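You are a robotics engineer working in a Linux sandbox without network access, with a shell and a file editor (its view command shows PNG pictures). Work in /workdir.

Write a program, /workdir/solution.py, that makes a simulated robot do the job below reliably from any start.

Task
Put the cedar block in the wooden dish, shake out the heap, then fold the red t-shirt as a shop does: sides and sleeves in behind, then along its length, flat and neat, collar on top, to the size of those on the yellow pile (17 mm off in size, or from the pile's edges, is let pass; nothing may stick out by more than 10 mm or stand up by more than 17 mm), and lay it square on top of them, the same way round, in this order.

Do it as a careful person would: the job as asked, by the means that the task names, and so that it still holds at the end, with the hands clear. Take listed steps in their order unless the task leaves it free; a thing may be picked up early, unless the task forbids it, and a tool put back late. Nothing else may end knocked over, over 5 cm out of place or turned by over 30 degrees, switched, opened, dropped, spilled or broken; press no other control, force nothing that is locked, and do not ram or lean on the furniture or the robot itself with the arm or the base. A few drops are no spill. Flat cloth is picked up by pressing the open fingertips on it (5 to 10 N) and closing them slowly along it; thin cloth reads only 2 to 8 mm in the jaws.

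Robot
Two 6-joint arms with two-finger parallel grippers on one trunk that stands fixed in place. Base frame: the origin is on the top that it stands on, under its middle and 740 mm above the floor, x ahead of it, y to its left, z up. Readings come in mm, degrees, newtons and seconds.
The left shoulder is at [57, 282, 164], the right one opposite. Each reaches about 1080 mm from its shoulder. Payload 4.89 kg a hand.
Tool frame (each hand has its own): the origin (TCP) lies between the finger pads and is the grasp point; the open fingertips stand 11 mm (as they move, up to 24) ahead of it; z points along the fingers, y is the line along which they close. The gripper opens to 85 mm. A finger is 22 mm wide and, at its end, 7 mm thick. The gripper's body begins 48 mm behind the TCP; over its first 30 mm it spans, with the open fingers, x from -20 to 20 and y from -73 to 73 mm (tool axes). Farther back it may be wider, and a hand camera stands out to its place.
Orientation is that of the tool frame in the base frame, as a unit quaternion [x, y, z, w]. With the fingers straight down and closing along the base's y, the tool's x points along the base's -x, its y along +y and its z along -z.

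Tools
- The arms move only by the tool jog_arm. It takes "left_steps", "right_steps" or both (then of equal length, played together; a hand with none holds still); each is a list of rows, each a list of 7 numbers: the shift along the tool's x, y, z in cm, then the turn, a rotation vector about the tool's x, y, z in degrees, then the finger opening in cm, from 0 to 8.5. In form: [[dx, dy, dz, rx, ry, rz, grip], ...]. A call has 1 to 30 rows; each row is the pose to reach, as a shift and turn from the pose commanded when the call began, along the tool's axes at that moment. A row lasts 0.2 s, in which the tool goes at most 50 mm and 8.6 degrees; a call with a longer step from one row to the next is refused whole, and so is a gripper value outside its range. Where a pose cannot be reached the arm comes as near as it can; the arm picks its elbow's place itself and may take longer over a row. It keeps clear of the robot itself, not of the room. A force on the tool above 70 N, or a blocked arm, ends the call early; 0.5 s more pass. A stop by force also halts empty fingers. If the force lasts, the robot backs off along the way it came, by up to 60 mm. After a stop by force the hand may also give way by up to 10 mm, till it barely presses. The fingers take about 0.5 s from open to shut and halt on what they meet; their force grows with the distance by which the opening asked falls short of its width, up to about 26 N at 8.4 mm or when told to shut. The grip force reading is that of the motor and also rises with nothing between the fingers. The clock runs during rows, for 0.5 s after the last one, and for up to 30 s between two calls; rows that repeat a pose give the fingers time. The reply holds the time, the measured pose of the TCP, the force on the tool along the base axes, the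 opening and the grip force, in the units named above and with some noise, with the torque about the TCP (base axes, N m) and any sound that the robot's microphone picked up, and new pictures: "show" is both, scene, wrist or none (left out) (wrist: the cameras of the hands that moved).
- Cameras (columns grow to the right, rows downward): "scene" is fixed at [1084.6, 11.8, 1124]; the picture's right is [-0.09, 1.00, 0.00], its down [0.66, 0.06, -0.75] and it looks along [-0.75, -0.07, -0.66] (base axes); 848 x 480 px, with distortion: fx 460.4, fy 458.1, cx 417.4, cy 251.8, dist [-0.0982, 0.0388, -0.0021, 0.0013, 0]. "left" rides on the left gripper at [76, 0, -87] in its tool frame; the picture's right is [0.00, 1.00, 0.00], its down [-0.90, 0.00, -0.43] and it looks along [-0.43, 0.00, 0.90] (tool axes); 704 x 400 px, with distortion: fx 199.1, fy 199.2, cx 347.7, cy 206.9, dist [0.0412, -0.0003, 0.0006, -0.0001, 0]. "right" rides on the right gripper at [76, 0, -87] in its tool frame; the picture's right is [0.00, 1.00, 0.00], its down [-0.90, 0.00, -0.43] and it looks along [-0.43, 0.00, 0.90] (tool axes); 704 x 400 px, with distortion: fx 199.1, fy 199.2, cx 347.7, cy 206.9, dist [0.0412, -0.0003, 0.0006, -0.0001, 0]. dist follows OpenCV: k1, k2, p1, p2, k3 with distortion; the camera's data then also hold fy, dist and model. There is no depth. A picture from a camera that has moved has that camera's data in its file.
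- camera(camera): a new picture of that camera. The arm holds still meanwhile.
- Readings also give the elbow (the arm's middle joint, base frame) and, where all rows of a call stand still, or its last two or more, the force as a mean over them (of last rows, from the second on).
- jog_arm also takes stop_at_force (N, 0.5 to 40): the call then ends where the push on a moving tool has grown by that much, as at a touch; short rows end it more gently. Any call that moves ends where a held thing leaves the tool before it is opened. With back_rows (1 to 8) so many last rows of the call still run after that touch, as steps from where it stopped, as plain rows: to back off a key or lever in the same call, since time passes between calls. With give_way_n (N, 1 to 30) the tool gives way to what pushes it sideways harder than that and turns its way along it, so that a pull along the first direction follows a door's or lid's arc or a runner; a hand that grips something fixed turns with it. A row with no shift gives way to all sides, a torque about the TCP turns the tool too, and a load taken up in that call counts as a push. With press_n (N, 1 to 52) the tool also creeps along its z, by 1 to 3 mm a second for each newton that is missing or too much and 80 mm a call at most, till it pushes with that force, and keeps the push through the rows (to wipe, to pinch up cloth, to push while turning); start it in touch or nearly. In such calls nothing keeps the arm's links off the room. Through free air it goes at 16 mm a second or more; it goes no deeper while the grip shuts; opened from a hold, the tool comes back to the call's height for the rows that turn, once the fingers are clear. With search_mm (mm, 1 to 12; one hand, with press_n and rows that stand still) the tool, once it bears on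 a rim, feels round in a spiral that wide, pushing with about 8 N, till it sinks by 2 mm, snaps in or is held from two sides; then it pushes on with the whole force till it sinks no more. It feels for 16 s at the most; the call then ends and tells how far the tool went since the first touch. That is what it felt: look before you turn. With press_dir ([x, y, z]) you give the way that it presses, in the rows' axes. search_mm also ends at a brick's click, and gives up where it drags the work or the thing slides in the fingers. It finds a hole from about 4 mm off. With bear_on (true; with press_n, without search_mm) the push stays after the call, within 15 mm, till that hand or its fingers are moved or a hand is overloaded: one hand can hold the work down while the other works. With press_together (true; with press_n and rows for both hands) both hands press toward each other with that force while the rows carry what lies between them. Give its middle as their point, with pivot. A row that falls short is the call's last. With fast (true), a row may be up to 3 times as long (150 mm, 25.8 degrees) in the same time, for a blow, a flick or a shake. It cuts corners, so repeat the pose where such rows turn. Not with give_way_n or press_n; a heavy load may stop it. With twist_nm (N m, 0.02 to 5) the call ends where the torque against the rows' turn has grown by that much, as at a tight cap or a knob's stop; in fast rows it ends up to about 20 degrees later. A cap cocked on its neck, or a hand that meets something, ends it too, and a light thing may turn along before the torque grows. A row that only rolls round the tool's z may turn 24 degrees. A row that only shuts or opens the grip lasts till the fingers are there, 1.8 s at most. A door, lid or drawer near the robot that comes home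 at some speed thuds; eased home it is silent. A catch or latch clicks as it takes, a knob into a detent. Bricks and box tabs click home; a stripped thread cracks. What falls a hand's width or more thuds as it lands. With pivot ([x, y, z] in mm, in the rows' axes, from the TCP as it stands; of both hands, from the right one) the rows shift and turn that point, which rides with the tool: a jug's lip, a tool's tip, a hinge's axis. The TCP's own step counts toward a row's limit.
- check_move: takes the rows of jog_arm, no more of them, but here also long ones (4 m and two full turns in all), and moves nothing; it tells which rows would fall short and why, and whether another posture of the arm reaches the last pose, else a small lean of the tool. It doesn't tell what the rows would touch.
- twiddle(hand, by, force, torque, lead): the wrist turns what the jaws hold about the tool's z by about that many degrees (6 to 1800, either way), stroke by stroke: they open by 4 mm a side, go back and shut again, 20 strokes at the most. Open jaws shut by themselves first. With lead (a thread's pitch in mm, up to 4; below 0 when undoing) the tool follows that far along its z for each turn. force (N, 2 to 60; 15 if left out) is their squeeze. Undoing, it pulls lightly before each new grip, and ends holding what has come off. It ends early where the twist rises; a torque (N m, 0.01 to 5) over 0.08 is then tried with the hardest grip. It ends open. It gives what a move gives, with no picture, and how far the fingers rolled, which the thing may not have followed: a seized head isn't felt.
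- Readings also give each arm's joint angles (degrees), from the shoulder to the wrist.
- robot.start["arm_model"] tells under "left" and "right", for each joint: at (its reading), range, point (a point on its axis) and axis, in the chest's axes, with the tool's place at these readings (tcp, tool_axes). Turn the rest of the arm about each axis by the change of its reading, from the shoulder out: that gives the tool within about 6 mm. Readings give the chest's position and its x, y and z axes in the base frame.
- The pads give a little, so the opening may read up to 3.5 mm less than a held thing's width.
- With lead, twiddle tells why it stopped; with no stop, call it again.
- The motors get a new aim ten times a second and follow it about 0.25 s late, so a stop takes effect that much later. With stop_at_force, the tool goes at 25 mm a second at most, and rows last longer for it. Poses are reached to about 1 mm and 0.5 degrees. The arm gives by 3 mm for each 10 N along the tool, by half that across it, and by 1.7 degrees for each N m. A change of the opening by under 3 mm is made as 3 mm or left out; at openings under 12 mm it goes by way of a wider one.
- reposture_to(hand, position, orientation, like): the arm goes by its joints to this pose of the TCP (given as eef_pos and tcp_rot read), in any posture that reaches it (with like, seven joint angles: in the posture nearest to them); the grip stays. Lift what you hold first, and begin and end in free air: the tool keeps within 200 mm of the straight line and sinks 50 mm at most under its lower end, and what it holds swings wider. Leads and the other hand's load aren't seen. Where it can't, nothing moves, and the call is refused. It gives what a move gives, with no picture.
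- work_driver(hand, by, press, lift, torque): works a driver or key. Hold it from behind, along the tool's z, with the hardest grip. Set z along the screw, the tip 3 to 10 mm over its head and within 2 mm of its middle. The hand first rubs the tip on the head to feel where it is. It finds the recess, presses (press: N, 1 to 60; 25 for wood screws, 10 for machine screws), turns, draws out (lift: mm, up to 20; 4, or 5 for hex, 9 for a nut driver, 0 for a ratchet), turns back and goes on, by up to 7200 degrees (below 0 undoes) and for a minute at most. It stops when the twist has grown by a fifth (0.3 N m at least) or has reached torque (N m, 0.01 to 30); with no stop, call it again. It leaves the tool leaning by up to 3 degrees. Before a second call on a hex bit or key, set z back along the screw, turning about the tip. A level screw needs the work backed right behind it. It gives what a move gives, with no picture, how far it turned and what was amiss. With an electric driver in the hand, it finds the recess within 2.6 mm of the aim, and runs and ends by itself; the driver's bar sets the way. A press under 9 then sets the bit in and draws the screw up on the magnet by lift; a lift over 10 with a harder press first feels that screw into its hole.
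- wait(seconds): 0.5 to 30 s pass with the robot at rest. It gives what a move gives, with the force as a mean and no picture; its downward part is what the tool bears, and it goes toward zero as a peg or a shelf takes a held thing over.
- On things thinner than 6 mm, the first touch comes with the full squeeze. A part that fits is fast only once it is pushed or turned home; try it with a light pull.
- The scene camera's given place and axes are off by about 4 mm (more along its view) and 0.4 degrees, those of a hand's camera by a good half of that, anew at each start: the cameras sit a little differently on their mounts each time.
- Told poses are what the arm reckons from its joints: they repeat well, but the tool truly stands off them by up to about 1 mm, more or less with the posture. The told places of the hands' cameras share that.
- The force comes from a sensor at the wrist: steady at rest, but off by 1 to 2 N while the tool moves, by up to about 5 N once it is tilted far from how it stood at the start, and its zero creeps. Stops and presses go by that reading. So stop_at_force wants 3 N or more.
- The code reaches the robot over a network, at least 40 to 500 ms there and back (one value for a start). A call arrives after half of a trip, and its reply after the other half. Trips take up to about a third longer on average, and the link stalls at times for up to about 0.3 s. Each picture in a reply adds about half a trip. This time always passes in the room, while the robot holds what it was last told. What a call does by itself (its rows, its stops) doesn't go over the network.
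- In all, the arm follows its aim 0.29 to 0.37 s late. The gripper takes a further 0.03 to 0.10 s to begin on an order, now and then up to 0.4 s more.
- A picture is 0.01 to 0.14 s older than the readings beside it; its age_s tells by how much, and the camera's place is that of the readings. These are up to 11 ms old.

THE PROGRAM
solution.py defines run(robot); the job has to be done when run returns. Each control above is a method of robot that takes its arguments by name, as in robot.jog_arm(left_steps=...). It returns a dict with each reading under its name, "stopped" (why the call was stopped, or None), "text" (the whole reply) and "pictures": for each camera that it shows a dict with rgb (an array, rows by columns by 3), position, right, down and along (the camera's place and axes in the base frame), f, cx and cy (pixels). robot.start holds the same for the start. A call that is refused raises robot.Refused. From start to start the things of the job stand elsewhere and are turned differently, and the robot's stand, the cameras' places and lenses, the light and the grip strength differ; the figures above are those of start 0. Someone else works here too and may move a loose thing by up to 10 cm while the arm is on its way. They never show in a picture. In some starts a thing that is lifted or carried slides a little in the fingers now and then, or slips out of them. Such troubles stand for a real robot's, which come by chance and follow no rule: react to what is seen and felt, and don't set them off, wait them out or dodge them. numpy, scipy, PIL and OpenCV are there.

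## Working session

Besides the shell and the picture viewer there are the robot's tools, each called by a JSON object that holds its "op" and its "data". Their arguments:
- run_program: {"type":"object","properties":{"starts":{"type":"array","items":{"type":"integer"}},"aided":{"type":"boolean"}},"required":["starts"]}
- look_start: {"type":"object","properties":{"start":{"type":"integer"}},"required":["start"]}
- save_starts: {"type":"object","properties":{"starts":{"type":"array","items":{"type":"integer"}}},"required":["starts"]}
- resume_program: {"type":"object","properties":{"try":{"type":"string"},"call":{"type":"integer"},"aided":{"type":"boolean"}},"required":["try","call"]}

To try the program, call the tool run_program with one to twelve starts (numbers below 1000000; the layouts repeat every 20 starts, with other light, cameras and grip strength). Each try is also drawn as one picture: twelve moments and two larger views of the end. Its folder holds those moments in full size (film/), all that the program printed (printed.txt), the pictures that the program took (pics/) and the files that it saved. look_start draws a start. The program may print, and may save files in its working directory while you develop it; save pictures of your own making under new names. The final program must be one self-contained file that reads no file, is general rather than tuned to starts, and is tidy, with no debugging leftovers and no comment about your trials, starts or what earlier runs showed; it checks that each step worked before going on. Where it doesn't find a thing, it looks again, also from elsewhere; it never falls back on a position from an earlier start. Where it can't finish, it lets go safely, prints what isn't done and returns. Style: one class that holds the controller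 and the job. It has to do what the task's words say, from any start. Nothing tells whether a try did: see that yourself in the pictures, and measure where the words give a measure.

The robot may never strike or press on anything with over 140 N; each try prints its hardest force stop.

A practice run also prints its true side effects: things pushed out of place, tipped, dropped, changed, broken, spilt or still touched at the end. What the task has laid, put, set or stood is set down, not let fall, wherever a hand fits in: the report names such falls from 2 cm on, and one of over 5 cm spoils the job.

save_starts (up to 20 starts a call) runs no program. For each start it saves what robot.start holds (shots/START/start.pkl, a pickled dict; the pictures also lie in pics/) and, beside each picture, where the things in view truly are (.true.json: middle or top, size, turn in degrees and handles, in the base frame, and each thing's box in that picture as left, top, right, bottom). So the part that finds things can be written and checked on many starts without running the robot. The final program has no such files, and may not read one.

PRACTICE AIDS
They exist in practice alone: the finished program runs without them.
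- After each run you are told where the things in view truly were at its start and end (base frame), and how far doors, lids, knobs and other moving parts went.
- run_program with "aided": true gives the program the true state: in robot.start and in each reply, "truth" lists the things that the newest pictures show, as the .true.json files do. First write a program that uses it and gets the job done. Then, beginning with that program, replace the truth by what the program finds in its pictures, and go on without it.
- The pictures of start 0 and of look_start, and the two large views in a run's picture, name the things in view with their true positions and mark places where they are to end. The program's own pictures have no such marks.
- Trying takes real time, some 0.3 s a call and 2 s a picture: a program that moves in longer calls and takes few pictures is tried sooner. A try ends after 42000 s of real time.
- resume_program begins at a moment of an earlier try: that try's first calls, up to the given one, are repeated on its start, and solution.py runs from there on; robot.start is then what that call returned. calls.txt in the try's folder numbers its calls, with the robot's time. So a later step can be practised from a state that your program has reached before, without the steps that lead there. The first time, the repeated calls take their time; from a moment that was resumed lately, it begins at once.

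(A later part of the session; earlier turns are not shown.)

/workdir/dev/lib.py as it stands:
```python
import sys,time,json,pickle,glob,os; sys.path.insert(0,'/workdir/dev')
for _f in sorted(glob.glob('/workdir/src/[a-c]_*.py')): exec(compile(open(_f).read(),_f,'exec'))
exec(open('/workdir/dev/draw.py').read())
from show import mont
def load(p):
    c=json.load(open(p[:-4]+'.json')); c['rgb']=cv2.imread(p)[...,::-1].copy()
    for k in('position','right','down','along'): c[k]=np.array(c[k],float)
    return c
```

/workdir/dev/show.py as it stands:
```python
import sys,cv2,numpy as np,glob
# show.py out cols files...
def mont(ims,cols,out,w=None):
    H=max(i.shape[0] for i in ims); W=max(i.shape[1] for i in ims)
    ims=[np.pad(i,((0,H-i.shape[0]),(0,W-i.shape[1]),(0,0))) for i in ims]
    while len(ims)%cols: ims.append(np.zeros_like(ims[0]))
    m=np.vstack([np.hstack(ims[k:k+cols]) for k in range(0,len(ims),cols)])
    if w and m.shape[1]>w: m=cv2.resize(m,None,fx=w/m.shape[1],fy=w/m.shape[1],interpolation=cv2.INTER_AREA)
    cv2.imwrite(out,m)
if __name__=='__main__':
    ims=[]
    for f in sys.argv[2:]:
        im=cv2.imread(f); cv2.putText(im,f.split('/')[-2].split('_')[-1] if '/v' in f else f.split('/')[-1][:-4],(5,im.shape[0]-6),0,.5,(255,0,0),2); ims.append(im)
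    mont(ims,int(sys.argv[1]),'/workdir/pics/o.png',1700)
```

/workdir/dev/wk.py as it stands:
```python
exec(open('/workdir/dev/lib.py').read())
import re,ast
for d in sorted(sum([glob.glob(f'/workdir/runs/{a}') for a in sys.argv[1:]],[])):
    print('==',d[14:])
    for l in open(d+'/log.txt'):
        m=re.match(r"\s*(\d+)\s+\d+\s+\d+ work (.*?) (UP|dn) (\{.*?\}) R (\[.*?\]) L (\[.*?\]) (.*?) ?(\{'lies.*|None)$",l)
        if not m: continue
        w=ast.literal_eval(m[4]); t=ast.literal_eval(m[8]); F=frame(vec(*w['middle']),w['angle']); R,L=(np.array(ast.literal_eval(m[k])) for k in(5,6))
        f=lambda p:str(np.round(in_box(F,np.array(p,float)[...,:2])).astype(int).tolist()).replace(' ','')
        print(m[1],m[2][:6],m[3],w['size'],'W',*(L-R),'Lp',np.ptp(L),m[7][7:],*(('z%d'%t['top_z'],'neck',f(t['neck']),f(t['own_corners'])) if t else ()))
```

```bash
cd /workdir && python3 dev/lg.py 028 8 0:0:140 | cut -c1-600
```

```text
== 8
24 cloth top0.00 hem0.46 ov0.18 w34 dn CUT 0.2126 cloth top0.00 hem0.37 ov0.23 w31 dn 0.21   == draw_out   pinched  r[144,86,0,0] o=19.6 F14   lay at [142,-120,96]
36 cloth top0.49 hem0.35 ov0.51 w29 dn 0.44   == open_up   pinched l[152,-128,0,3] o=5.2 F10 r[620,-106,0,183] o=7.8 F11   lay at [235,-248,114]
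48 cloth top0.78 hem0.38 ov0.78 w30 UP 0.71   == relay   pinched l[480,-138,-1,-209] o=3.7 F9 r[282,-26,2,-29,-10,6] o=1.9 F19   lay at [176,-61,90]
59 cloth top0.73 hem0.96 ov0.92 w12 UP 0.87   == first_side   pinched l[175,20,0,3] o=4.8 F4 r[536,37,0,183] o=4.4 F15   lay at [270,-131,102]
70 work one side in dn  [381,-99], 101.5, [442,237] R [-100,-106,-111,-118,-167,-207,-186,-99] L [123,119,118,118,118,118,119,121]  z21
   == second_side   pinched l[541,36,0,-78] o=3.0 F9 r[492,-278,0,102] o=3.3 F1077 work strip dn  [350,-107], 101.2, [440,177] R [-87,-89,-87,-90,-88,-89,-90,-89] L [88,87,88,88,89,87,89,90]  z25
   == collar_down81 setback: the cloth is not in the left hand
90 work strip dn  [349,-107], 101.7, [436,179] R [-88,-89,-88,-90,-89,-89,-90,-90] L [90,89,88,89,89,89,92,91]  z25
   == collar_down94 setback: the cloth is not in the left hand
103 work strip dn  [348,-108], 102.1, [436,179] R [-87,-90,-88,-90,-90,-90,-91,-89] L [92,89,88,89,88,89,92,89]  z25
   == collar_down   pinched l[379,81,0,-168] o=1.5 F15 r[242,52,2,12,-12,-2] o=4.8 F17113 work packet UP  [370,-224], 100.2, [216,186] R [-90,-91,-92,-93,-95,-94,-92,-94] L [93,93,93,92,93,93,93,93]  z58
   == stack   pinched l[288,-154,2,7,-12,-1] o=6.7 F25 r[423,-138,2,187,12,1] o=7.0 F33124 work packet UP  [459,214], -30.6, [217,190] R [-95,-96,-97,-96,-95,-93,-92,-91] L [98,98,97,95,95,94,93,92] ASTRAY 5.9 off [5.3,-1.9] turn 0.3 out 6.9 z73
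   done

== 0
24 cloth top0.00 hem0.33 ov0.26 w34 dn CUT 0.226 cloth top0.00 hem0.36 ov0.24 w30 dn 0.2   == draw_out   pinched  r[218,122,0,0] o=3.1 F26   lay at [142,8,90]
36 cloth top0.30 hem0.36 ov0.44 w26 dn 0.36   == open_up   pinched l[134,6,0,37] o=6.2 F13 r[562,56,0,187] o=4.3 F12   lay at [259,-167,108]
48 cloth top0.89 hem0.38 ov0.77 w34 UP 0.65   == relay   pinched l[492,-78,2,-183,12,-1] o=4.3 F8 r[302,46,0,-33] o=3.9 F14   lay at [153,-62,90]
59 cloth top0.84 hem0.98 ov0.94 w14 UP 0.92   == first_side   pinched l[144,16,0,-17] o=3.5 F8 r[510,33,0,183] o=5.1 F12   lay at [270,-108,102]
70 work one side in dn  [372,-74], 103.3, [435,236] R [-110,-114,-116,-121,-125,-199,-200,-105] L [123,118,118,115,116,118,120,122]  z25
   == second_side   pinched l[523,79,0,-77] o=3.1 F10 r[498,-250,0,103] o=3.9 F1177 work None dn  [348,-84], 99.2, [435,177] R [-68,-77,-83,-88,-88,-87,-87,-87] L [84,84,89,87,90,94,97,100]  z34
77 setback: the shirt does not lie neatly
79 cloth top0.54 hem0.55 ov0.62 w33 dn 0.49   == draw_out   pinched  r[414,-276,0,0] o=3.5 F7   lay at [142,8,90]
89 cloth top0.55 hem0.33 ov0.46 w29 dn 0.37   == open_up   pinched l[130,16,0,-35] o=5.1 F8 r[530,-20,0,175] o=3.5 F15   lay at [235,-214,120]
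101 cloth top0.65 hem0.40 ov0.65 w46 dn 0.52   == open_up   pinched l[118,-34,2,-15,12,-3] o=5.9 F16 r[430,-120,0,165] o=4.3 F10   lay at [188,-284,126]
113 cloth top0.80 hem0.92 ov0.95 w20 dn 0.93   == relay116   TEXT stopped in row 4 (right hand): the force on the tool passed its limit at 84 N (the readings are from after the stop); the commanded pose is now the measured one
116 setback: stopped in row 4 (right hand): the force on the tool passed its limit at 84 N (the readings are from after the stop); the commanded pose is now the measured one
120 cloth top0.83 hem0.93 ov0.95 w16 dn 0.93   == relay123   TEXT stopped in row 4 (right hand): the force on the tool passed its limit at 83 N (the readings are from after the stop); the commanded pose is now the measured one
123 setback: stopped in row 4 (right hand): the force on the tool passed its limit at 83 N (the readings are from after the stop); the commanded pose is now the measured one
127 cloth top0.82 hem0.93 ov0.94 w15 dn 0.93   == relay130   TEXT stopped in row 4 (right hand): the force on the tool passed its limit at 84 N (the readings are from after the stop); the commanded pose is now the measured one
130 setback: stopped in row 4 (right hand): the force on the tool passed its limit at 84 N (the readings are from after the stop); the commanded pose is now the measured one
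134 cloth top0.79 hem0.94 ov0.94 w14 dn 0.92   == relay   pinched l[94,-182,4,81,4,24] o=4.3 F12 r[260,20,4,201,22,8] o=5.1 F16
```

```bash
cd /workdir && python3 dev/wk.py '028*'; cat dev/exp/foldlib.py | sed -n 1,204p
```

```text
== 028_start0
70 one si dn [435, 236] W 233 232 234 236 241 317 320 227 Lp 8  z25 neck [203,34] [[-213,-103],[-214,42],[135,-33],[123,-212]]
77 None dn [435, 177] W 152 161 172 175 178 181 184 187 Lp 16  z34 neck [206,9] [[-205,-47],[-206,1],[133,-52],[119,41]]
158 None dn [407, 244] W 210 233 240 244 290 322 290 205 Lp 15  z43 neck [187,33] [[-118,-44],[-175,105],[118,-30],[100,-205]]
== 028_start1
92 one si dn [444, 238] W 232 236 234 238 288 333 292 192 Lp 4  z18 neck [211,26] [[-218,-99],[-205,62],[139,-30],[99,-211]]
99 strip dn [445, 180] W 172 178 182 180 180 180 184 174 Lp 5  z32 neck [212,-2] [[-209,-43],[-200,31],[141,-61],[102,52]]
112 strip dn [439, 182] W 174 182 184 182 182 180 184 180 Lp 3  z27 neck [212,1] [[-206,-42],[-198,34],[144,-60],[106,52]]
122 packet UP [219, 188] W 182 182 183 188 191 191 190 188 Lp 7  z40 neck [-104,-11] [[-79,-44],[-72,26],[-40,-55],[10,25]]
133 packet UP [220, 188] W 185 187 188 188 190 188 187 183 Lp 4 15.8 off [4.1, 8.9] turn -3.5 out 14.7 z81 neck [-100,-14] [[-84,-51],[-80,14],[-36,-59],[6,22]]
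140 None UP [197, 188] W 185 186 186 188 190 191 190 184 Lp 3 12.9 off [6.5, 7.5] turn -3.1 out 12.1 z82 neck [-92,-15] [[-80,-49],[-74,13],[-27,-59],[12,21]]
221 one si dn [439, 236] W 228 234 232 236 280 324 302 218 Lp 3  z22 neck [212,25] [[-217,-99],[-200,58],[140,-26],[107,-214]]
228 strip dn [438, 182] W 178 182 182 180 180 182 186 174 Lp 4  z43 neck [212,1] [[-206,-42],[-196,25],[141,-55],[105,43]]
241 strip dn [436, 186] W 184 184 186 186 180 186 189 178 Lp 8  z28 neck [208,4] [[-206,-46],[-197,30],[139,-53],[101,42]]
251 packet UP [227, 195] W 189 195 195 194 195 198 196 197 Lp 9  z36 neck [-100,-16] [[-81,-57],[-75,25],[-35,-47],[22,19]]
262 None UP [218, 205] W 203 207 207 206 204 204 201 197 Lp 2 10.0 off [5.5, 4.5] turn 2.4 out 18.0 z77 neck [-106,-1] [[-91,-66],[-82,22],[-43,-40],[13,15]]
481 one si dn [446, 247] W 246 246 246 246 290 326 318 228 Lp 6  z18 neck [211,30] [[-219,-117],[-192,70],[145,-20],[117,-212]]
488 None dn [444, 176] W 154 172 175 176 178 179 183 184 Lp 11  z25 neck [208,-2] [[-214,-24],[-191,33],[145,-55],[114,54]]
== 028_start6
187 one si dn [446, 248] W 246 249 247 244 244 314 321 219 Lp 4  z23 neck [214,37] [[-211,-128],[-206,48],[129,-38],[127,-210]]
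194 None dn [447, 170] W 165 169 171 170 168 170 174 169 Lp 5  z28 neck [215,0] [[-202,-12],[-203,9],[129,-75],[128,23]]
== 028_start8
70 one si dn [442, 237] W 223 225 229 236 285 325 305 220 Lp 5  z21 neck [207,22] [[-218,-97],[-202,38],[141,-23],[112,-216]]
77 strip dn [440, 177] W 175 176 175 178 177 176 179 179 Lp 3  z25 neck [206,-9] [[-214,-56],[-199,5],[134,-48],[114,49]]
90 strip dn [436, 179] W 178 178 176 179 178 178 182 181 Lp 4  z25 neck [206,-5] [[-213,-56],[-198,6],[138,-51],[114,48]]
103 strip dn [436, 179] W 179 179 176 179 178 179 183 178 Lp 4  z25 neck [207,-6] [[-212,-56],[-197,5],[139,-52],[115,47]]
113 packet UP [216, 186] W 183 184 185 185 188 187 185 187 Lp 1  z58 neck [-75,-12] [[-85,-57],[-78,4],[-24,-50],[-14,26]]
124 packet UP [217, 190] W 193 194 194 191 190 187 185 183 Lp 6 5.9 off [5.3, -1.9] turn 0.3 out 6.9 z73 neck [-103,-1] [[-108,-78],[-94,2],[-39,-53],[-31,26]]
def truth_all():
    t=DEV.truth.get('red t-shirt'); return t and {k:(_r(np.array(v)) if isinstance(v,list) else v) for k,v in t.items() if k in('top_z','corners','own_corners','neck')}
def mkbox(c,a,size):
    b=SimpleNamespace(middle=vec(*c[:2]),angle=a,size=size); b.mask=(abs(in_box(b,GRID))<size/2).all(-1); return b
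def setup2(J):
    J.edge=626.; DEV.step='fold'; DEV.quiet=False; J.pile=mkbox((453,229),183.,PILE_SIZE); J.dish=mkbox((490,-513),172,DISH_SIZE)
    ShirtFolder.pinch=pinch2
class Fr:
    "origin at the hem end of a straight edge, a = toward the collar, b = into the cloth"
    def __init__(s,o,a,sg): s.o,s.a,s.sg=o,a,sg; s.b=leftward(a)*sg
    def loc(s,p): d=np.asarray(p,float)[...,:2]-s.o; return np.stack([d@s.a,d@s.b],-1)
    def at(s,q): q=np.asarray(q,float); return s.o+q[...,:1]*s.a+q[...,1:]*s.b
def refine(F,m,lo=20,hi=370):
    pts=border(m)
    for tol in(45,15,6):
        q=F.loc(pts); s=(q[:,0]>lo)&(q[:,0]<hi)&(abs(q[:,1])<tol); k,c=np.polyfit(q[s,0],q[s,1],1); F=Fr(F.o+F.b*c,unit(F.a+F.b*k),F.sg)
    q=F.loc(pts); s=(q[:,1]>25)&(q[:,1]<160)&(q[:,0]<80); return Fr(F.o+F.a*np.median(q[s,0]),F.a,F.sg)
def snap(J,name,F,mid,h=380,z=6,hand='right',fix=None,box=(0,434,189)):
    place=F.at(mid); p=J.look(hand,np.clip(place,(230,-330),(520,330)),h); colour,seen=plan_view(p,z); m=patches(ndimage.binary_closing(is_red(colour)&seen&(GRID[...,0]<J.edge+25),iterations=2),9000)[0]
    if fix: F=refine(F,m,*fix)
    q=F.loc(GRID[m]); prof=[]
    for u in(15,60,120,180,220,260,300,340,375,395):
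        s=abs(q[:,0]-u)<4
        if s.any(): prof.append('%d:%d/%d'%(u,q[s,1].min(),q[s,1].max()))
    note(name,'F',_r(F.o),_r(bearing(F.a)),F.sg,'u %d..%d'%(q[:,0].min(),q[:,0].max()),' '.join(prof),truth_all())
    R=F.at([(box[0],0),(box[1],0),(box[1],box[2]),(box[0],box[2])]); w=260 if box[0]==0 else 180
    dev_save(name,dev_draw(p,[R[:1],R],(),name,height=z,box=(place[0]-w,place[0]+w,place[1]-w,place[1]+w),s=w/210)); return m,F
def pinch2(J,stance,drift=(0,0),z=0):
    J.travel({**{hand: ASIDE[hand] for hand in HANDS}, **{h: changed(p, HOVER+z) for h, p in stance.items()}}, "end")
    o=max(p[6] for p in stance.values()); steps=[(12,o),(6,o),(2,o),(0,o),(0,o),(0,(o+13)/2),(0,13),(0,0),(0,0)]
    J.move({h:[changed(g,rise,np.array(drift)*(o-max(op,4))/2,op) for rise,op in steps] for h,g in stance.items()},exact='all'); J.holding=tuple(stance); note('pinched',dev_state(J)); J.check_grip()
def sweep(J,way,far=34,op=20,rise=0):
    hands,J.holding=J.holding,(); note('release',dev_state(J))
    J.move({h:[changed(J.at[h],0,way*4,op),changed(J.at[h],0,way*8,op)]+[changed(J.at[h],rise*f,way*(8+f*(far-8)),op) for f in(.33,.66,1)]+[changed(J.at[h],50,way*(far+10),op)] for h in hands},30)
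def fold_over(J,places,targets,land=(8,8),arc=.75,tilt=0,opening=32,far=34):
    "places: the middle of the bite; targets: where the foot of the bite goes"
    places,targets=np.array(places),np.array(targets); way=unit((targets-places).sum(0)); best=None
    for o in([0,1],[1,0]):
        tw=wrap(2*(bearing(way)+90-line_of(places[o])))/2
        st,c=best_stances(places[o][None],.5,J.edge,(tw,),(0,12,-12,24,-24),opening); c=c+best_stances(targets[o][None],8,J.edge,(tw,),(0,22,-22,44,-44),opening)[1]
        if best is None or c[0]<best[0]: best=c[0],st[0],o
    c,st,o=best; note('fold stance',_r(c),_r(st))
    J.pinch(dict(zip(HANDS,st)),way); goals={}
    for h,k in zip(HANDS,o):
        a=J.at[h]; r=length(targets[k]-a[:2])/2
        goals[h]=[pose(a[:2]+(targets[k]-a[:2])*(1-np.cos(t))/2,max(arc*r,28)*np.sin(t)+land[k]*(t/np.pi)**.5,a[3],0,a[4:6]*(1-t/np.pi)+way*tilt*t/np.pi) for t in np.linspace(0,np.pi,15)[1:]]
        goals[h]+=[goals[h][-1]]
    J.move(goals,30); J.check_grip(); sweep(J,way,far)
def second_side(J,F,m,W=(174,185),bite=28,**k):
    depth=depth_in(m); pts=border(m); q=F.loc(pts); s=q[:,0]>220
    cuff=pts[s][(q[s]@vec(.1,1)).argmax()]; side=np.median(q[(q[:,0]>15)&(q[:,0]<60)&(q[:,1]>150),1]); c=F.loc(cuff)
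    foot=np.array([(16,side-bite),(c[0],c[1]-bite-4)]); note('side',_r(foot))
    fold_over(J,F.at(foot+(0,14)),F.at(foot*FLIP+2*np.outer(W,(0,1))),**k)
def hem_up(J,F,m,fold=200,**k):
    q=F.loc(GRID[m]); mid=lambda us:np.median([(q[abs(q[:,0]-u)<4,1].max()+q[abs(q[:,0]-u)<4,1].min())/2 for u in us]); c0,c1=mid((15,30,60)),mid((340,360,380))
    foot=np.array([(28,c0-66),(28,c0+66)],float); fold_over(J,F.at(foot-(14,0)),F.at(foot*(-1,1)+(2*fold,c1-c0)),**k)
def transfer(J,F,m,land=13,far=34,half=70,drag=25,bite=28):
    q=F.loc(GRID[m]); lo,hi=q[:,0].min(),q[:,0].max(); c=np.median([(q[abs(q[:,0]-u)<4,1].max()+q[abs(q[:,0]-u)<4,1].min())/2 for u in(250,300,350,380)])
    e=np.mean([q[abs(q[:,1]-c-v)<10,0].max() for v in(half,-half)]); e=min(e,hi-10); note('packet',lo,hi,c,e)
    pair=F.at([(e-bite+14,c+half*F.sg),(e-bite+14,c-half*F.sg)]); st,cost=J.stance_for(pair,(0,)); note('stance',_r(st),cost)
    J.pinch(st,-F.a); s=J.hold(); L=e-bite-lo; out=np.r_[-F.a,0,0,0]; Z=vec(0,0,1,0,0)
    P=J.pile; d=heading(P.angle); line=P.angle-90; end=e-bite-(lo+hi)/2
    stop=lambda k,z:np.r_[P.middle+d*k,PILE_TOP+z,line,s[4]]; k0=end-L-drag
    J.carry([s+out*10+Z*50,s+out*60+Z*140,s+out*120+Z*(L+PILE_TOP+50),stop(k0,L+50)]+[stop(k0,L+50)]*3,30)
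    note('over pile',dev_state(J)); p=J.picture('left'); dev_save('hang',np.asarray(J.robot.camera(camera='scene')['pictures']['scene']['rgb'])[60:420,300:720,::-1])
    J.carry([stop(k0,L+15)]+[stop(k0+(L+drag)*f,land+(L+15-land)*g) for f,g in((.15,.94),(.35,.8),(.55,.62),(.75,.39),(.9,.17),(1,0),(1,0))],18)
    sweep(J,d,far)
def final(J,name='final'):
    P=J.pile; F=Fr(P.middle-heading(P.angle)*(114.5+205)-leftward(heading(P.angle))*94.5,heading(P.angle),1)
    snap(J,name,F,(319.5,94.5),h=330,z=54,hand='left',box=(205,434,189))
    dev_save(name+'s',np.asarray(J.look('left',P.middle+(100,0),200)['rgb'])[...,::-1])
def ft(J): return ' '.join('%s o=%.1f z%.1f F%s T%s'%(h[0],J.opening(h),J.measured(h)[2],_r(np.array(J.reply[h+'_ft_force'])),_r(np.array(J.reply[h+'_torque'])*1000)) for h in HANDS)
def scoop(J,st,way,h=7,o=36,probe=False,z0=-.5):
    "st: stance with the middle of the bite; way: from the outer finger to the inner one"
    def at(g,gap,rise,op=None):
        t=np.arcsin(h/(gap+7)); p=changed(g,rise+z0-.5+(gap/2+7)*np.sin(t),way*(o-gap)/2,gap if op is None else op); p[4:6]-=way*np.degrees(t); return p
    J.travel({k:at(g,o,HOVER+8) for k,g in st.items()},'end')
    rows=[[(o,18),(o,12),(o,8),(o,8)],[(o,5),(o,5)],[(o,2),(o,2)],[(o,0),(o,0)],[(o-7,0),(o-14,0),(o-14,0)],[(13,0),(13,0)],[(10,1,0),(10,1,0)]]
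    for r in rows if probe else [sum(rows,[])]:
        J.move({k:[at(g,*q) for q in r] for k,g in st.items()},exact='all'); note(r[-1],ft(J))
    J.holding=tuple(st); J.check_grip()
def scene(J,name): dev_save(name,cv2.resize(np.asarray(J.robot.camera(camera='scene')['pictures']['scene']['rgb'])[200:420,340:620,::-1],None,fx=1.9,fy=1.9,interpolation=cv2.INTER_CUBIC)); note(name,truth_all())
def measure(F,m,half=70):
    q=F.loc(GRID[m]); lo,hi=q[:,0].min(),q[:,0].max(); c=np.median([(q[abs(q[:,0]-u)<4,1].max()+q[abs(q[:,0]-u)<4,1].min())/2 for u in(250,300,350,380)])
    e=[q[abs(q[:,1]-c-v*F.sg)<11,0].max() for v in(half,-half)]; note('packet',_r([lo,hi,c,e])); return lo,hi,c,np.array(e)
def onto_pile(J,out,d,end,L,land=13,far=34,drag=25):
    "out: from the hands along the lying packet; d: direction of laying; end: where the hands end, from the pile's middle along d; L: hanging length"
    s=J.hold(); out=np.r_[out,0,0,0]; Z=vec(0,0,1,0,0); P=J.pile; line=P.angle-90
    for h in HANDS: J.at[h]=J.at[h].copy()
    stop=lambda k,z:np.r_[P.middle+d*k,PILE_TOP+z,line,s[4]]; k0=end-L-drag
    J.carry([s+out*10+Z*50,s+out*60+Z*140,s+out*140+Z*(L+PILE_TOP+30),stop(k0,L+45)]+[stop(k0,L+45)]*3,30)
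    note('over pile',dev_state(J)); scene(J,'hang')
    J.carry([stop(k0,L+15)]+[stop(k0+(L+drag)*f,land+(L+15-land)*g) for f,g in((.15,.94),(.35,.8),(.55,.62),(.75,.39),(.9,.17),(1,0),(1,0))],18)
    scene(J,'laid'); sweep(J,d,far)
def transfer_z(J,F,m,half=70,bite=30,o=38,**k):
    lo,hi,c,e=measure(F,m,half); e=min(e.mean(),hi-8); pair=F.at([(e-bite+o/2,c+half*F.sg),(e-bite+o/2,c-half*F.sg)])
    st,cost=best_stances(pair[None],.5,J.edge,(0,),(0,12,-12),o); st=dict(zip(HANDS,st[0])); note('stance',_r(st),cost)
    scoop(J,st,-F.a,o=o,**k); s=J.hold(); J.carry([s+np.r_[-F.a*12,60,0,0]],25); scene(J,'lift'); note(ft(J))
    onto_pile(J,-F.a,heading(J.pile.angle),e-bite-(lo+hi)/2,e-bite-lo)
def transfer_y(J,F,m,half=66,bite=24,o=32):
    lo,hi,c,e=measure(F,m,half); pair=F.at([(lo+bite-o/2,c+half*F.sg),(lo+bite-o/2,c-half*F.sg)])
    st,cost=J.stance_for(pair,(0,)); note('stance',_r(st),cost)
    J.pinch(st,F.a); onto_pile(J,F.a,-heading(J.pile.angle),(hi-lo)/2-bite,hi-lo-bite)
def dry_hooks(W):
    global snap,scene,final
    def snap(J,name,F,mid,**k):
        J.look('right',F.at(mid),380); u0=190 if name in('half','moved') else 0
        return painted(F.at([(u0,0),(420,0),(420,185),(u0,185)])),F
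    scene=lambda J,n:None; final=lambda J:None
def slip(J,way,op=14,path=((4,1),(10,3),(20,6),(32,12),(55,45))):
    hands,J.holding=J.holding,(); note('release',dev_state(J))
    J.move({h:[changed(J.at[h],0,way*0,op)]*2+[changed(J.at[h],z,way*k,op) for k,z in path] for h in hands},30)
def fold_over(J,places,targets,land=(8,8),arc=.75,tilt=0,opening=32,far=34):
    "places: the middle of the bite; targets: where the foot of the bite goes"
    places,targets=np.array(places),np.array(targets); way=unit((targets-places).sum(0)); best=None
    for o in([0,1],[1,0]):
        tw=wrap(2*(bearing(way)+90-line_of(places[o])))/2
        st,c=best_stances(places[o][None],.5,J.edge,(tw,),(0,12,-12,24,-24),opening); c=c+best_stances(targets[o][None],8,J.edge,(tw,),(0,22,-22,44,-44),opening)[1]
        if best is None or c[0]<best[0]: best=c[0],st[0],o
    c,st,o=best; note('fold stance',_r(c),_r(st))
    J.pinch(dict(zip(HANDS,st)),way); goals={}
    for h,k in zip(HANDS,o):
        a=J.at[h]; r=length(targets[k]-a[:2])/2
        goals[h]=[pose(a[:2]+(targets[k]-a[:2])*(1-np.cos(t))/2,max(arc*r,28)*np.sin(t)+land[k]*(t/np.pi)**.5,a[3],0,a[4:6]*(1-t/np.pi)+way*tilt*t/np.pi) for t in np.linspace(0,np.pi,15)[1:]]
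        goals[h]+=[goals[h][-1]]
    J.move(goals,30); J.check_grip(); slip(J,way) if tilt else sweep(J,way,far)
def hem_up(J,F,m,fold=200,bite=28,**k):
    q=F.loc(GRID[m]); mid=lambda us:np.median([(q[abs(q[:,0]-u)<4,1].max()+q[abs(q[:,0]-u)<4,1].min())/2 for u in us]); c0,c1=mid((15,30,60)),mid((340,360,380))
    foot=np.array([(bite,c0-66),(bite,c0+66)],float); fold_over(J,F.at(foot-(bite/2,0)),F.at(foot*(-1,1)+(2*fold,c1-c0)),opening=bite+4,**k)
def transfer_y(J,F,m,half=66,bite=24,o=28,s=1):
    lo,hi,c,e=measure(F,m,half); pair=F.at([(lo+bite-o/2,c+half*F.sg*s),(lo+bite-o/2,c-half*F.sg*s)])
    st,cost=best_stances(pair[None],.5,J.edge,(0,),(0,12,-12,24,-24),o); st=dict(zip(HANDS,st[0])); note('stance',_r(st),cost)
    J.pinch(st,F.a); onto_pile(J,F.a,-heading(J.pile.angle)*s,(hi-lo)/2-bite,hi-lo-bite)
def collar_down(J,F,m,fold=200,bite=26,half=70,**k):
    q=F.loc(GRID[m]); mid=lambda us:np.median([(q[abs(q[:,0]-u)<4,1].max()+q[abs(q[:,0]-u)<4,1].min())/2 for u in us]); c0,c1=mid((15,30,60)),mid((340,360,380))
    e=np.mean([q[abs(q[:,1]-c1-v)<4,0].max() for v in(half,-half)]); note('shoulder',e,c0,c1)
    foot=np.array([(e-bite,c1-half),(e-bite,c1+half)],float); fold_over(J,F.at(foot+(bite/2+1,0)),F.at(foot*(-1,1)+(2*fold,c0-c1)),opening=bite+6,**k)
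def scene(J,name): dev_save(name,cv2.resize(np.asarray(J.robot.camera(camera='scene')['pictures']['scene']['rgb'])[200:440,280:640,::-1],None,fx=1.5,fy=1.5,interpolation=cv2.INTER_CUBIC)); note(name,truth_all())
def onto_pile(J,out,d,end,L,land=13,far=34,drag=25,flip=True):
    "out: from the hands along the lying packet; d: direction of laying; end: where the hands end, from the pile's middle along d; L: hanging length"
    s=J.hold(); out=np.r_[out,0,0,0]; Z=vec(0,0,1,0,0); P=J.pile; line=P.angle-90
    stop=lambda k,z:np.r_[P.middle+d*k,PILE_TOP+z,line,s[4]]; k0=end-L-drag
    J.carry([s+out*10+Z*50,s+out*60+Z*140,s+out*140+Z*(L+PILE_TOP+30),stop(k0,L+45)]+[stop(k0,L+45)]*3,30)
    note('over pile',dev_state(J)); scene(J,'hang')
    J.carry([stop(k0,L+15)]+[stop(k0+(L+drag)*f,land+(L+15-land)*g) for f,g in((.15,.94),(.35,.8),(.55,.62),(.75,.39),(.9,.17),(1,0),(1,0))],18)
    scene(J,'laid')
    if flip: sweep(J,d,far)
    else:
        hands,J.holding=J.holding,(); note('release',dev_state(J))
        J.move({h:[changed(J.at[h],0,d*k,op) for k,op in((4,14),(9,24),(16,38),(16,38))]+[changed(J.at[h],50,d*20,38)] for h in hands},30)
def transfer_v(J,F,m,half=70,bite=30,o=36,s=1,**k):
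    lo,hi,c,e=measure(F,m,half); e=min(e.mean(),hi-6); pair=F.at([(e-bite+o/2,c+half*F.sg*s),(e-bite+o/2,c-half*F.sg*s)])
    st,cost=best_stances(pair[None],.5,J.edge,(0,),(0,12,-12),o); st=dict(zip(HANDS,st[0])); note('stance',_r(st),cost)
    scoop(J,st,-F.a,o=o,**k); q=J.hold(); J.carry([q+np.r_[-F.a*12,60,0,0]],25); scene(J,'lift'); note(ft(J))
    onto_pile(J,-F.a,-heading(J.pile.angle)*s,e-bite-(lo+hi)/2,e-bite-lo,flip=False,land=12)
def transfer_v(J,F,m,half=70,bite=56,o=44,s=1,z=1.5):
    lo,hi,c,e=measure(F,m,half); e=min(e.mean(),hi-8); pair=F.at([(e-bite+o/2,c+half*F.sg*s),(e-bite+o/2,c-half*F.sg*s)])
    st,cost=best_stances(pair[None],z,J.edge,(0,),(0,12,-12),o); st=dict(zip(HANDS,st[0])); note('stance',_r(st),cost)
    J.pinch(st,-F.a); q=J.hold(); J.carry([q+np.r_[-F.a*12,60,0,0]],25); scene(J,'lift'); note(ft(J))
    onto_pile(J,-F.a,-heading(J.pile.angle)*s,e-bite-(lo+hi)/2,e-bite-lo,flip=False,land=12)
def pinch2(J,stance,drift=(0,0),z=0):
    J.travel({**{hand: ASIDE[hand] for hand in HANDS}, **{h: changed(p, HOVER+z) for h, p in stance.items()}}, "end")
    o=max(p[6] for p in stance.values()); steps=[(12,o),(6,o),(2,o),(0,o),(0,o)]+[(0,g) for g in np.linspace(o,13,round((o-13)/9)+1)[1:]]+[(0,0),(0,0)]
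    J.move({h:[changed(g,rise,np.array(drift)*(o-max(op,4))/2,op) for rise,op in steps] for h,g in stance.items()},exact='all'); J.holding=tuple(stance); note('pinched',dev_state(J)); J.check_grip()
def scoop(J,st,ways,h=5,o=32,probe=False,z0=0):
    def at(k,gap,rise,op=None):
        t=np.arcsin(h/(max(gap,16)+7)); p=changed(st[k],rise+z0-.5+(gap/2+7)*np.sin(t),ways[k]*(o-gap)/2,gap if op is None else op); p[4:6]-=ways[k]*np.degrees(t); return p
    J.travel({k:at(k,o,HOVER+8) for k in st},'end')
    rows=[[(o,18),(o,12),(o,8),(o,8)],[(o,4),(o,2),(o,2)],[(o,0),(o,0)],[(o-6,0),(o-12,0),(o-12,0)],[(13,0),(13,0)],[(10,1,0),(10,1,0)]]
    for r in rows if probe else [sum(rows,[])]:
        J.play(J.plan({k:[at(k,*q) for q in r] for k in st},exact='all')[0],0); note(r[-1],ft(J))
    J.holding=tuple(st); J.check_grip()
def transfer_s(J,F,m,back=58,bite=24,o=32,s=1,land=9,drag=25,**k):
    lo,hi,c,e=measure(F,m); q=F.loc(GRID[m]); u=hi-back; v=q[abs(q[:,0]-u)<11,1]; v0,v1=v.min(),v.max()
    pair=F.at([(u,v1-bite+o/2),(u,v0+bite-o/2)][::F.sg*s]); inward=unit(pair[1]-pair[0]); ways={'left':inward,'right':-inward}
    st,cost=best_stances(pair[None],.5,J.edge,(90,-90),(0,12,-12),o); st=dict(zip(HANDS,st[0])); note('stance',_r(st),cost,u,v0,v1)
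    scoop(J,st,ways,o=o,**k); q=J.hold(); J.carry([q+np.r_[-F.a*12,60,0,4]],25); scene(J,'lift'); note(ft(J))
    d=-heading(J.pile.angle)*s; end=u-(lo+hi)/2; L=u-lo
    s=J.hold(); out=np.r_[-F.a,0,0,0]; Z=vec(0,0,1,0,0); P=J.pile; line=P.angle-90
    stop=lambda k,z:np.r_[P.middle+d*k,PILE_TOP+z,line,s[4]]; k0=end-L-drag
    J.carry([s+out*50+Z*80,s+out*120+Z*(L+PILE_TOP-20),stop(k0,L+45)]+[stop(k0,L+45)]*3,30)
    note('over pile',dev_state(J)); scene(J,'hang')
    J.carry([stop(k0,L+15)]+[stop(k0+(L+drag)*f,land+(L+15-land)*g) for f,g in((.15,.94),(.35,.8),(.55,.62),(.75,.39),(.9,.17),(1,0),(1,0))],18)
    scene(J,'laid'); hands,J.holding=J.holding,(); note('release',dev_state(J)); w={'left':heading(line),'right':-heading(line)}
    J.move({h:[changed(J.at[h],0,w[h]*k,op) for k,op in((4,14),(9,24),(14,34),(14,34))]+[changed(J.at[h],50,w[h]*18,34)] for h in hands},30)
def packet_frame(m,a):
    "frame with u=200 at the fold end, v=0 at the side, sg=1"
    b=rectangle(m); ang=b.angle+90*np.round(wrap(a-b.angle)/90); pts=border(m)
    for _ in range(3):
        q=(pts-b.middle)@np.stack([heading(ang),heading(ang+90)],1); ks=[]
        for s in(1,-1):
            k=(abs(q[:,0]+10)<75)&(q[:,1]*s>60); ks.append(np.polyfit(q[k,0],q[k,1],1)[0])
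        ang+=np.degrees(np.mean(ks))
    k=(abs(q[:,1])<65)&(q[:,0]<0); u0=np.median(q[k,0]); k=(abs(q[:,0])<70)&(q[:,1]<-60); v0=np.median(q[k,1])
    return Fr(b.middle+heading(ang)*(u0-200)+heading(ang+90)*v0,heading(ang),1)
def transfer_t(J,F,m,stops,half=68,bite=26,o=30,land=11):
    lo,hi,c,e=measure(F,m,half); lo=200; pair=F.at([(lo+bite-o/2,c-half*F.sg),(lo+bite-o/2,c+half*F.sg)])
    st,cost=best_stances(pair[None],1,J.edge,(0,),(0,12,-12,24,-24),o); st=dict(zip(HANDS,st[0])); note('stance',_r(st),cost)
    J.pinch(st,F.a); s=J.hold(); P=J.pile; d=-heading(P.angle); line=P.angle-90; end=(hi-lo)/2-bite
    for k,part in enumerate(stops):
        J.carry([np.r_[P.middle+d*(end+a)+leftward(d)*b,z,line+t,s[4]] for a,b,z,t in part],20); scene(J,'drag%d'%k)
    J.carry([np.r_[P.middle+d*end,PILE_TOP+land,line,s[4]]],15)
    hands,J.holding=J.holding,(); note('release',dev_state(J))
    J.move({h:[changed(J.at[h],0,d*k,op) for k,op in((4,14),(9,24),(14,34),(14,34))]+[changed(J.at[h],50,d*18,34)] for h in hands},30)
```

```bash
cd /workdir && ls runs/028_start*/v*work* && python3 dev/show.py 5 runs/028_start8/v*work* runs/028_start1/v{092,099,122,133,140,221,228,251,262,481,488}_work* runs/028_start0/v0{70,77}_work* runs/028_start6/v194_work*
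```

```text
runs/028_start0/v070_work.jpg
runs/028_start0/v077_work.jpg
runs/028_start0/v158_work.jpg
runs/028_start1/v092_work.jpg
runs/028_start1/v099_work.jpg
runs/028_start1/v112_work.jpg
runs/028_start1/v122_work.jpg
runs/028_start1/v133_work.jpg
runs/028_start1/v140_work.jpg
runs/028_start1/v221_work.jpg
runs/028_start1/v228_work.jpg
runs/028_start1/v241_work.jpg
runs/028_start1/v251_work.jpg
runs/028_start1/v262_work.jpg
runs/028_start1/v481_work.jpg
runs/028_start1/v488_work.jpg
runs/028_start6/v187_work.jpg
runs/028_start6/v194_work.jpg
runs/028_start8/v070_work.jpg
runs/028_start8/v077_work.jpg
runs/028_start8/v090_work.jpg
runs/028_start8/v103_work.jpg
runs/028_start8/v113_work.jpg
runs/028_start8/v124_work.jpg
```

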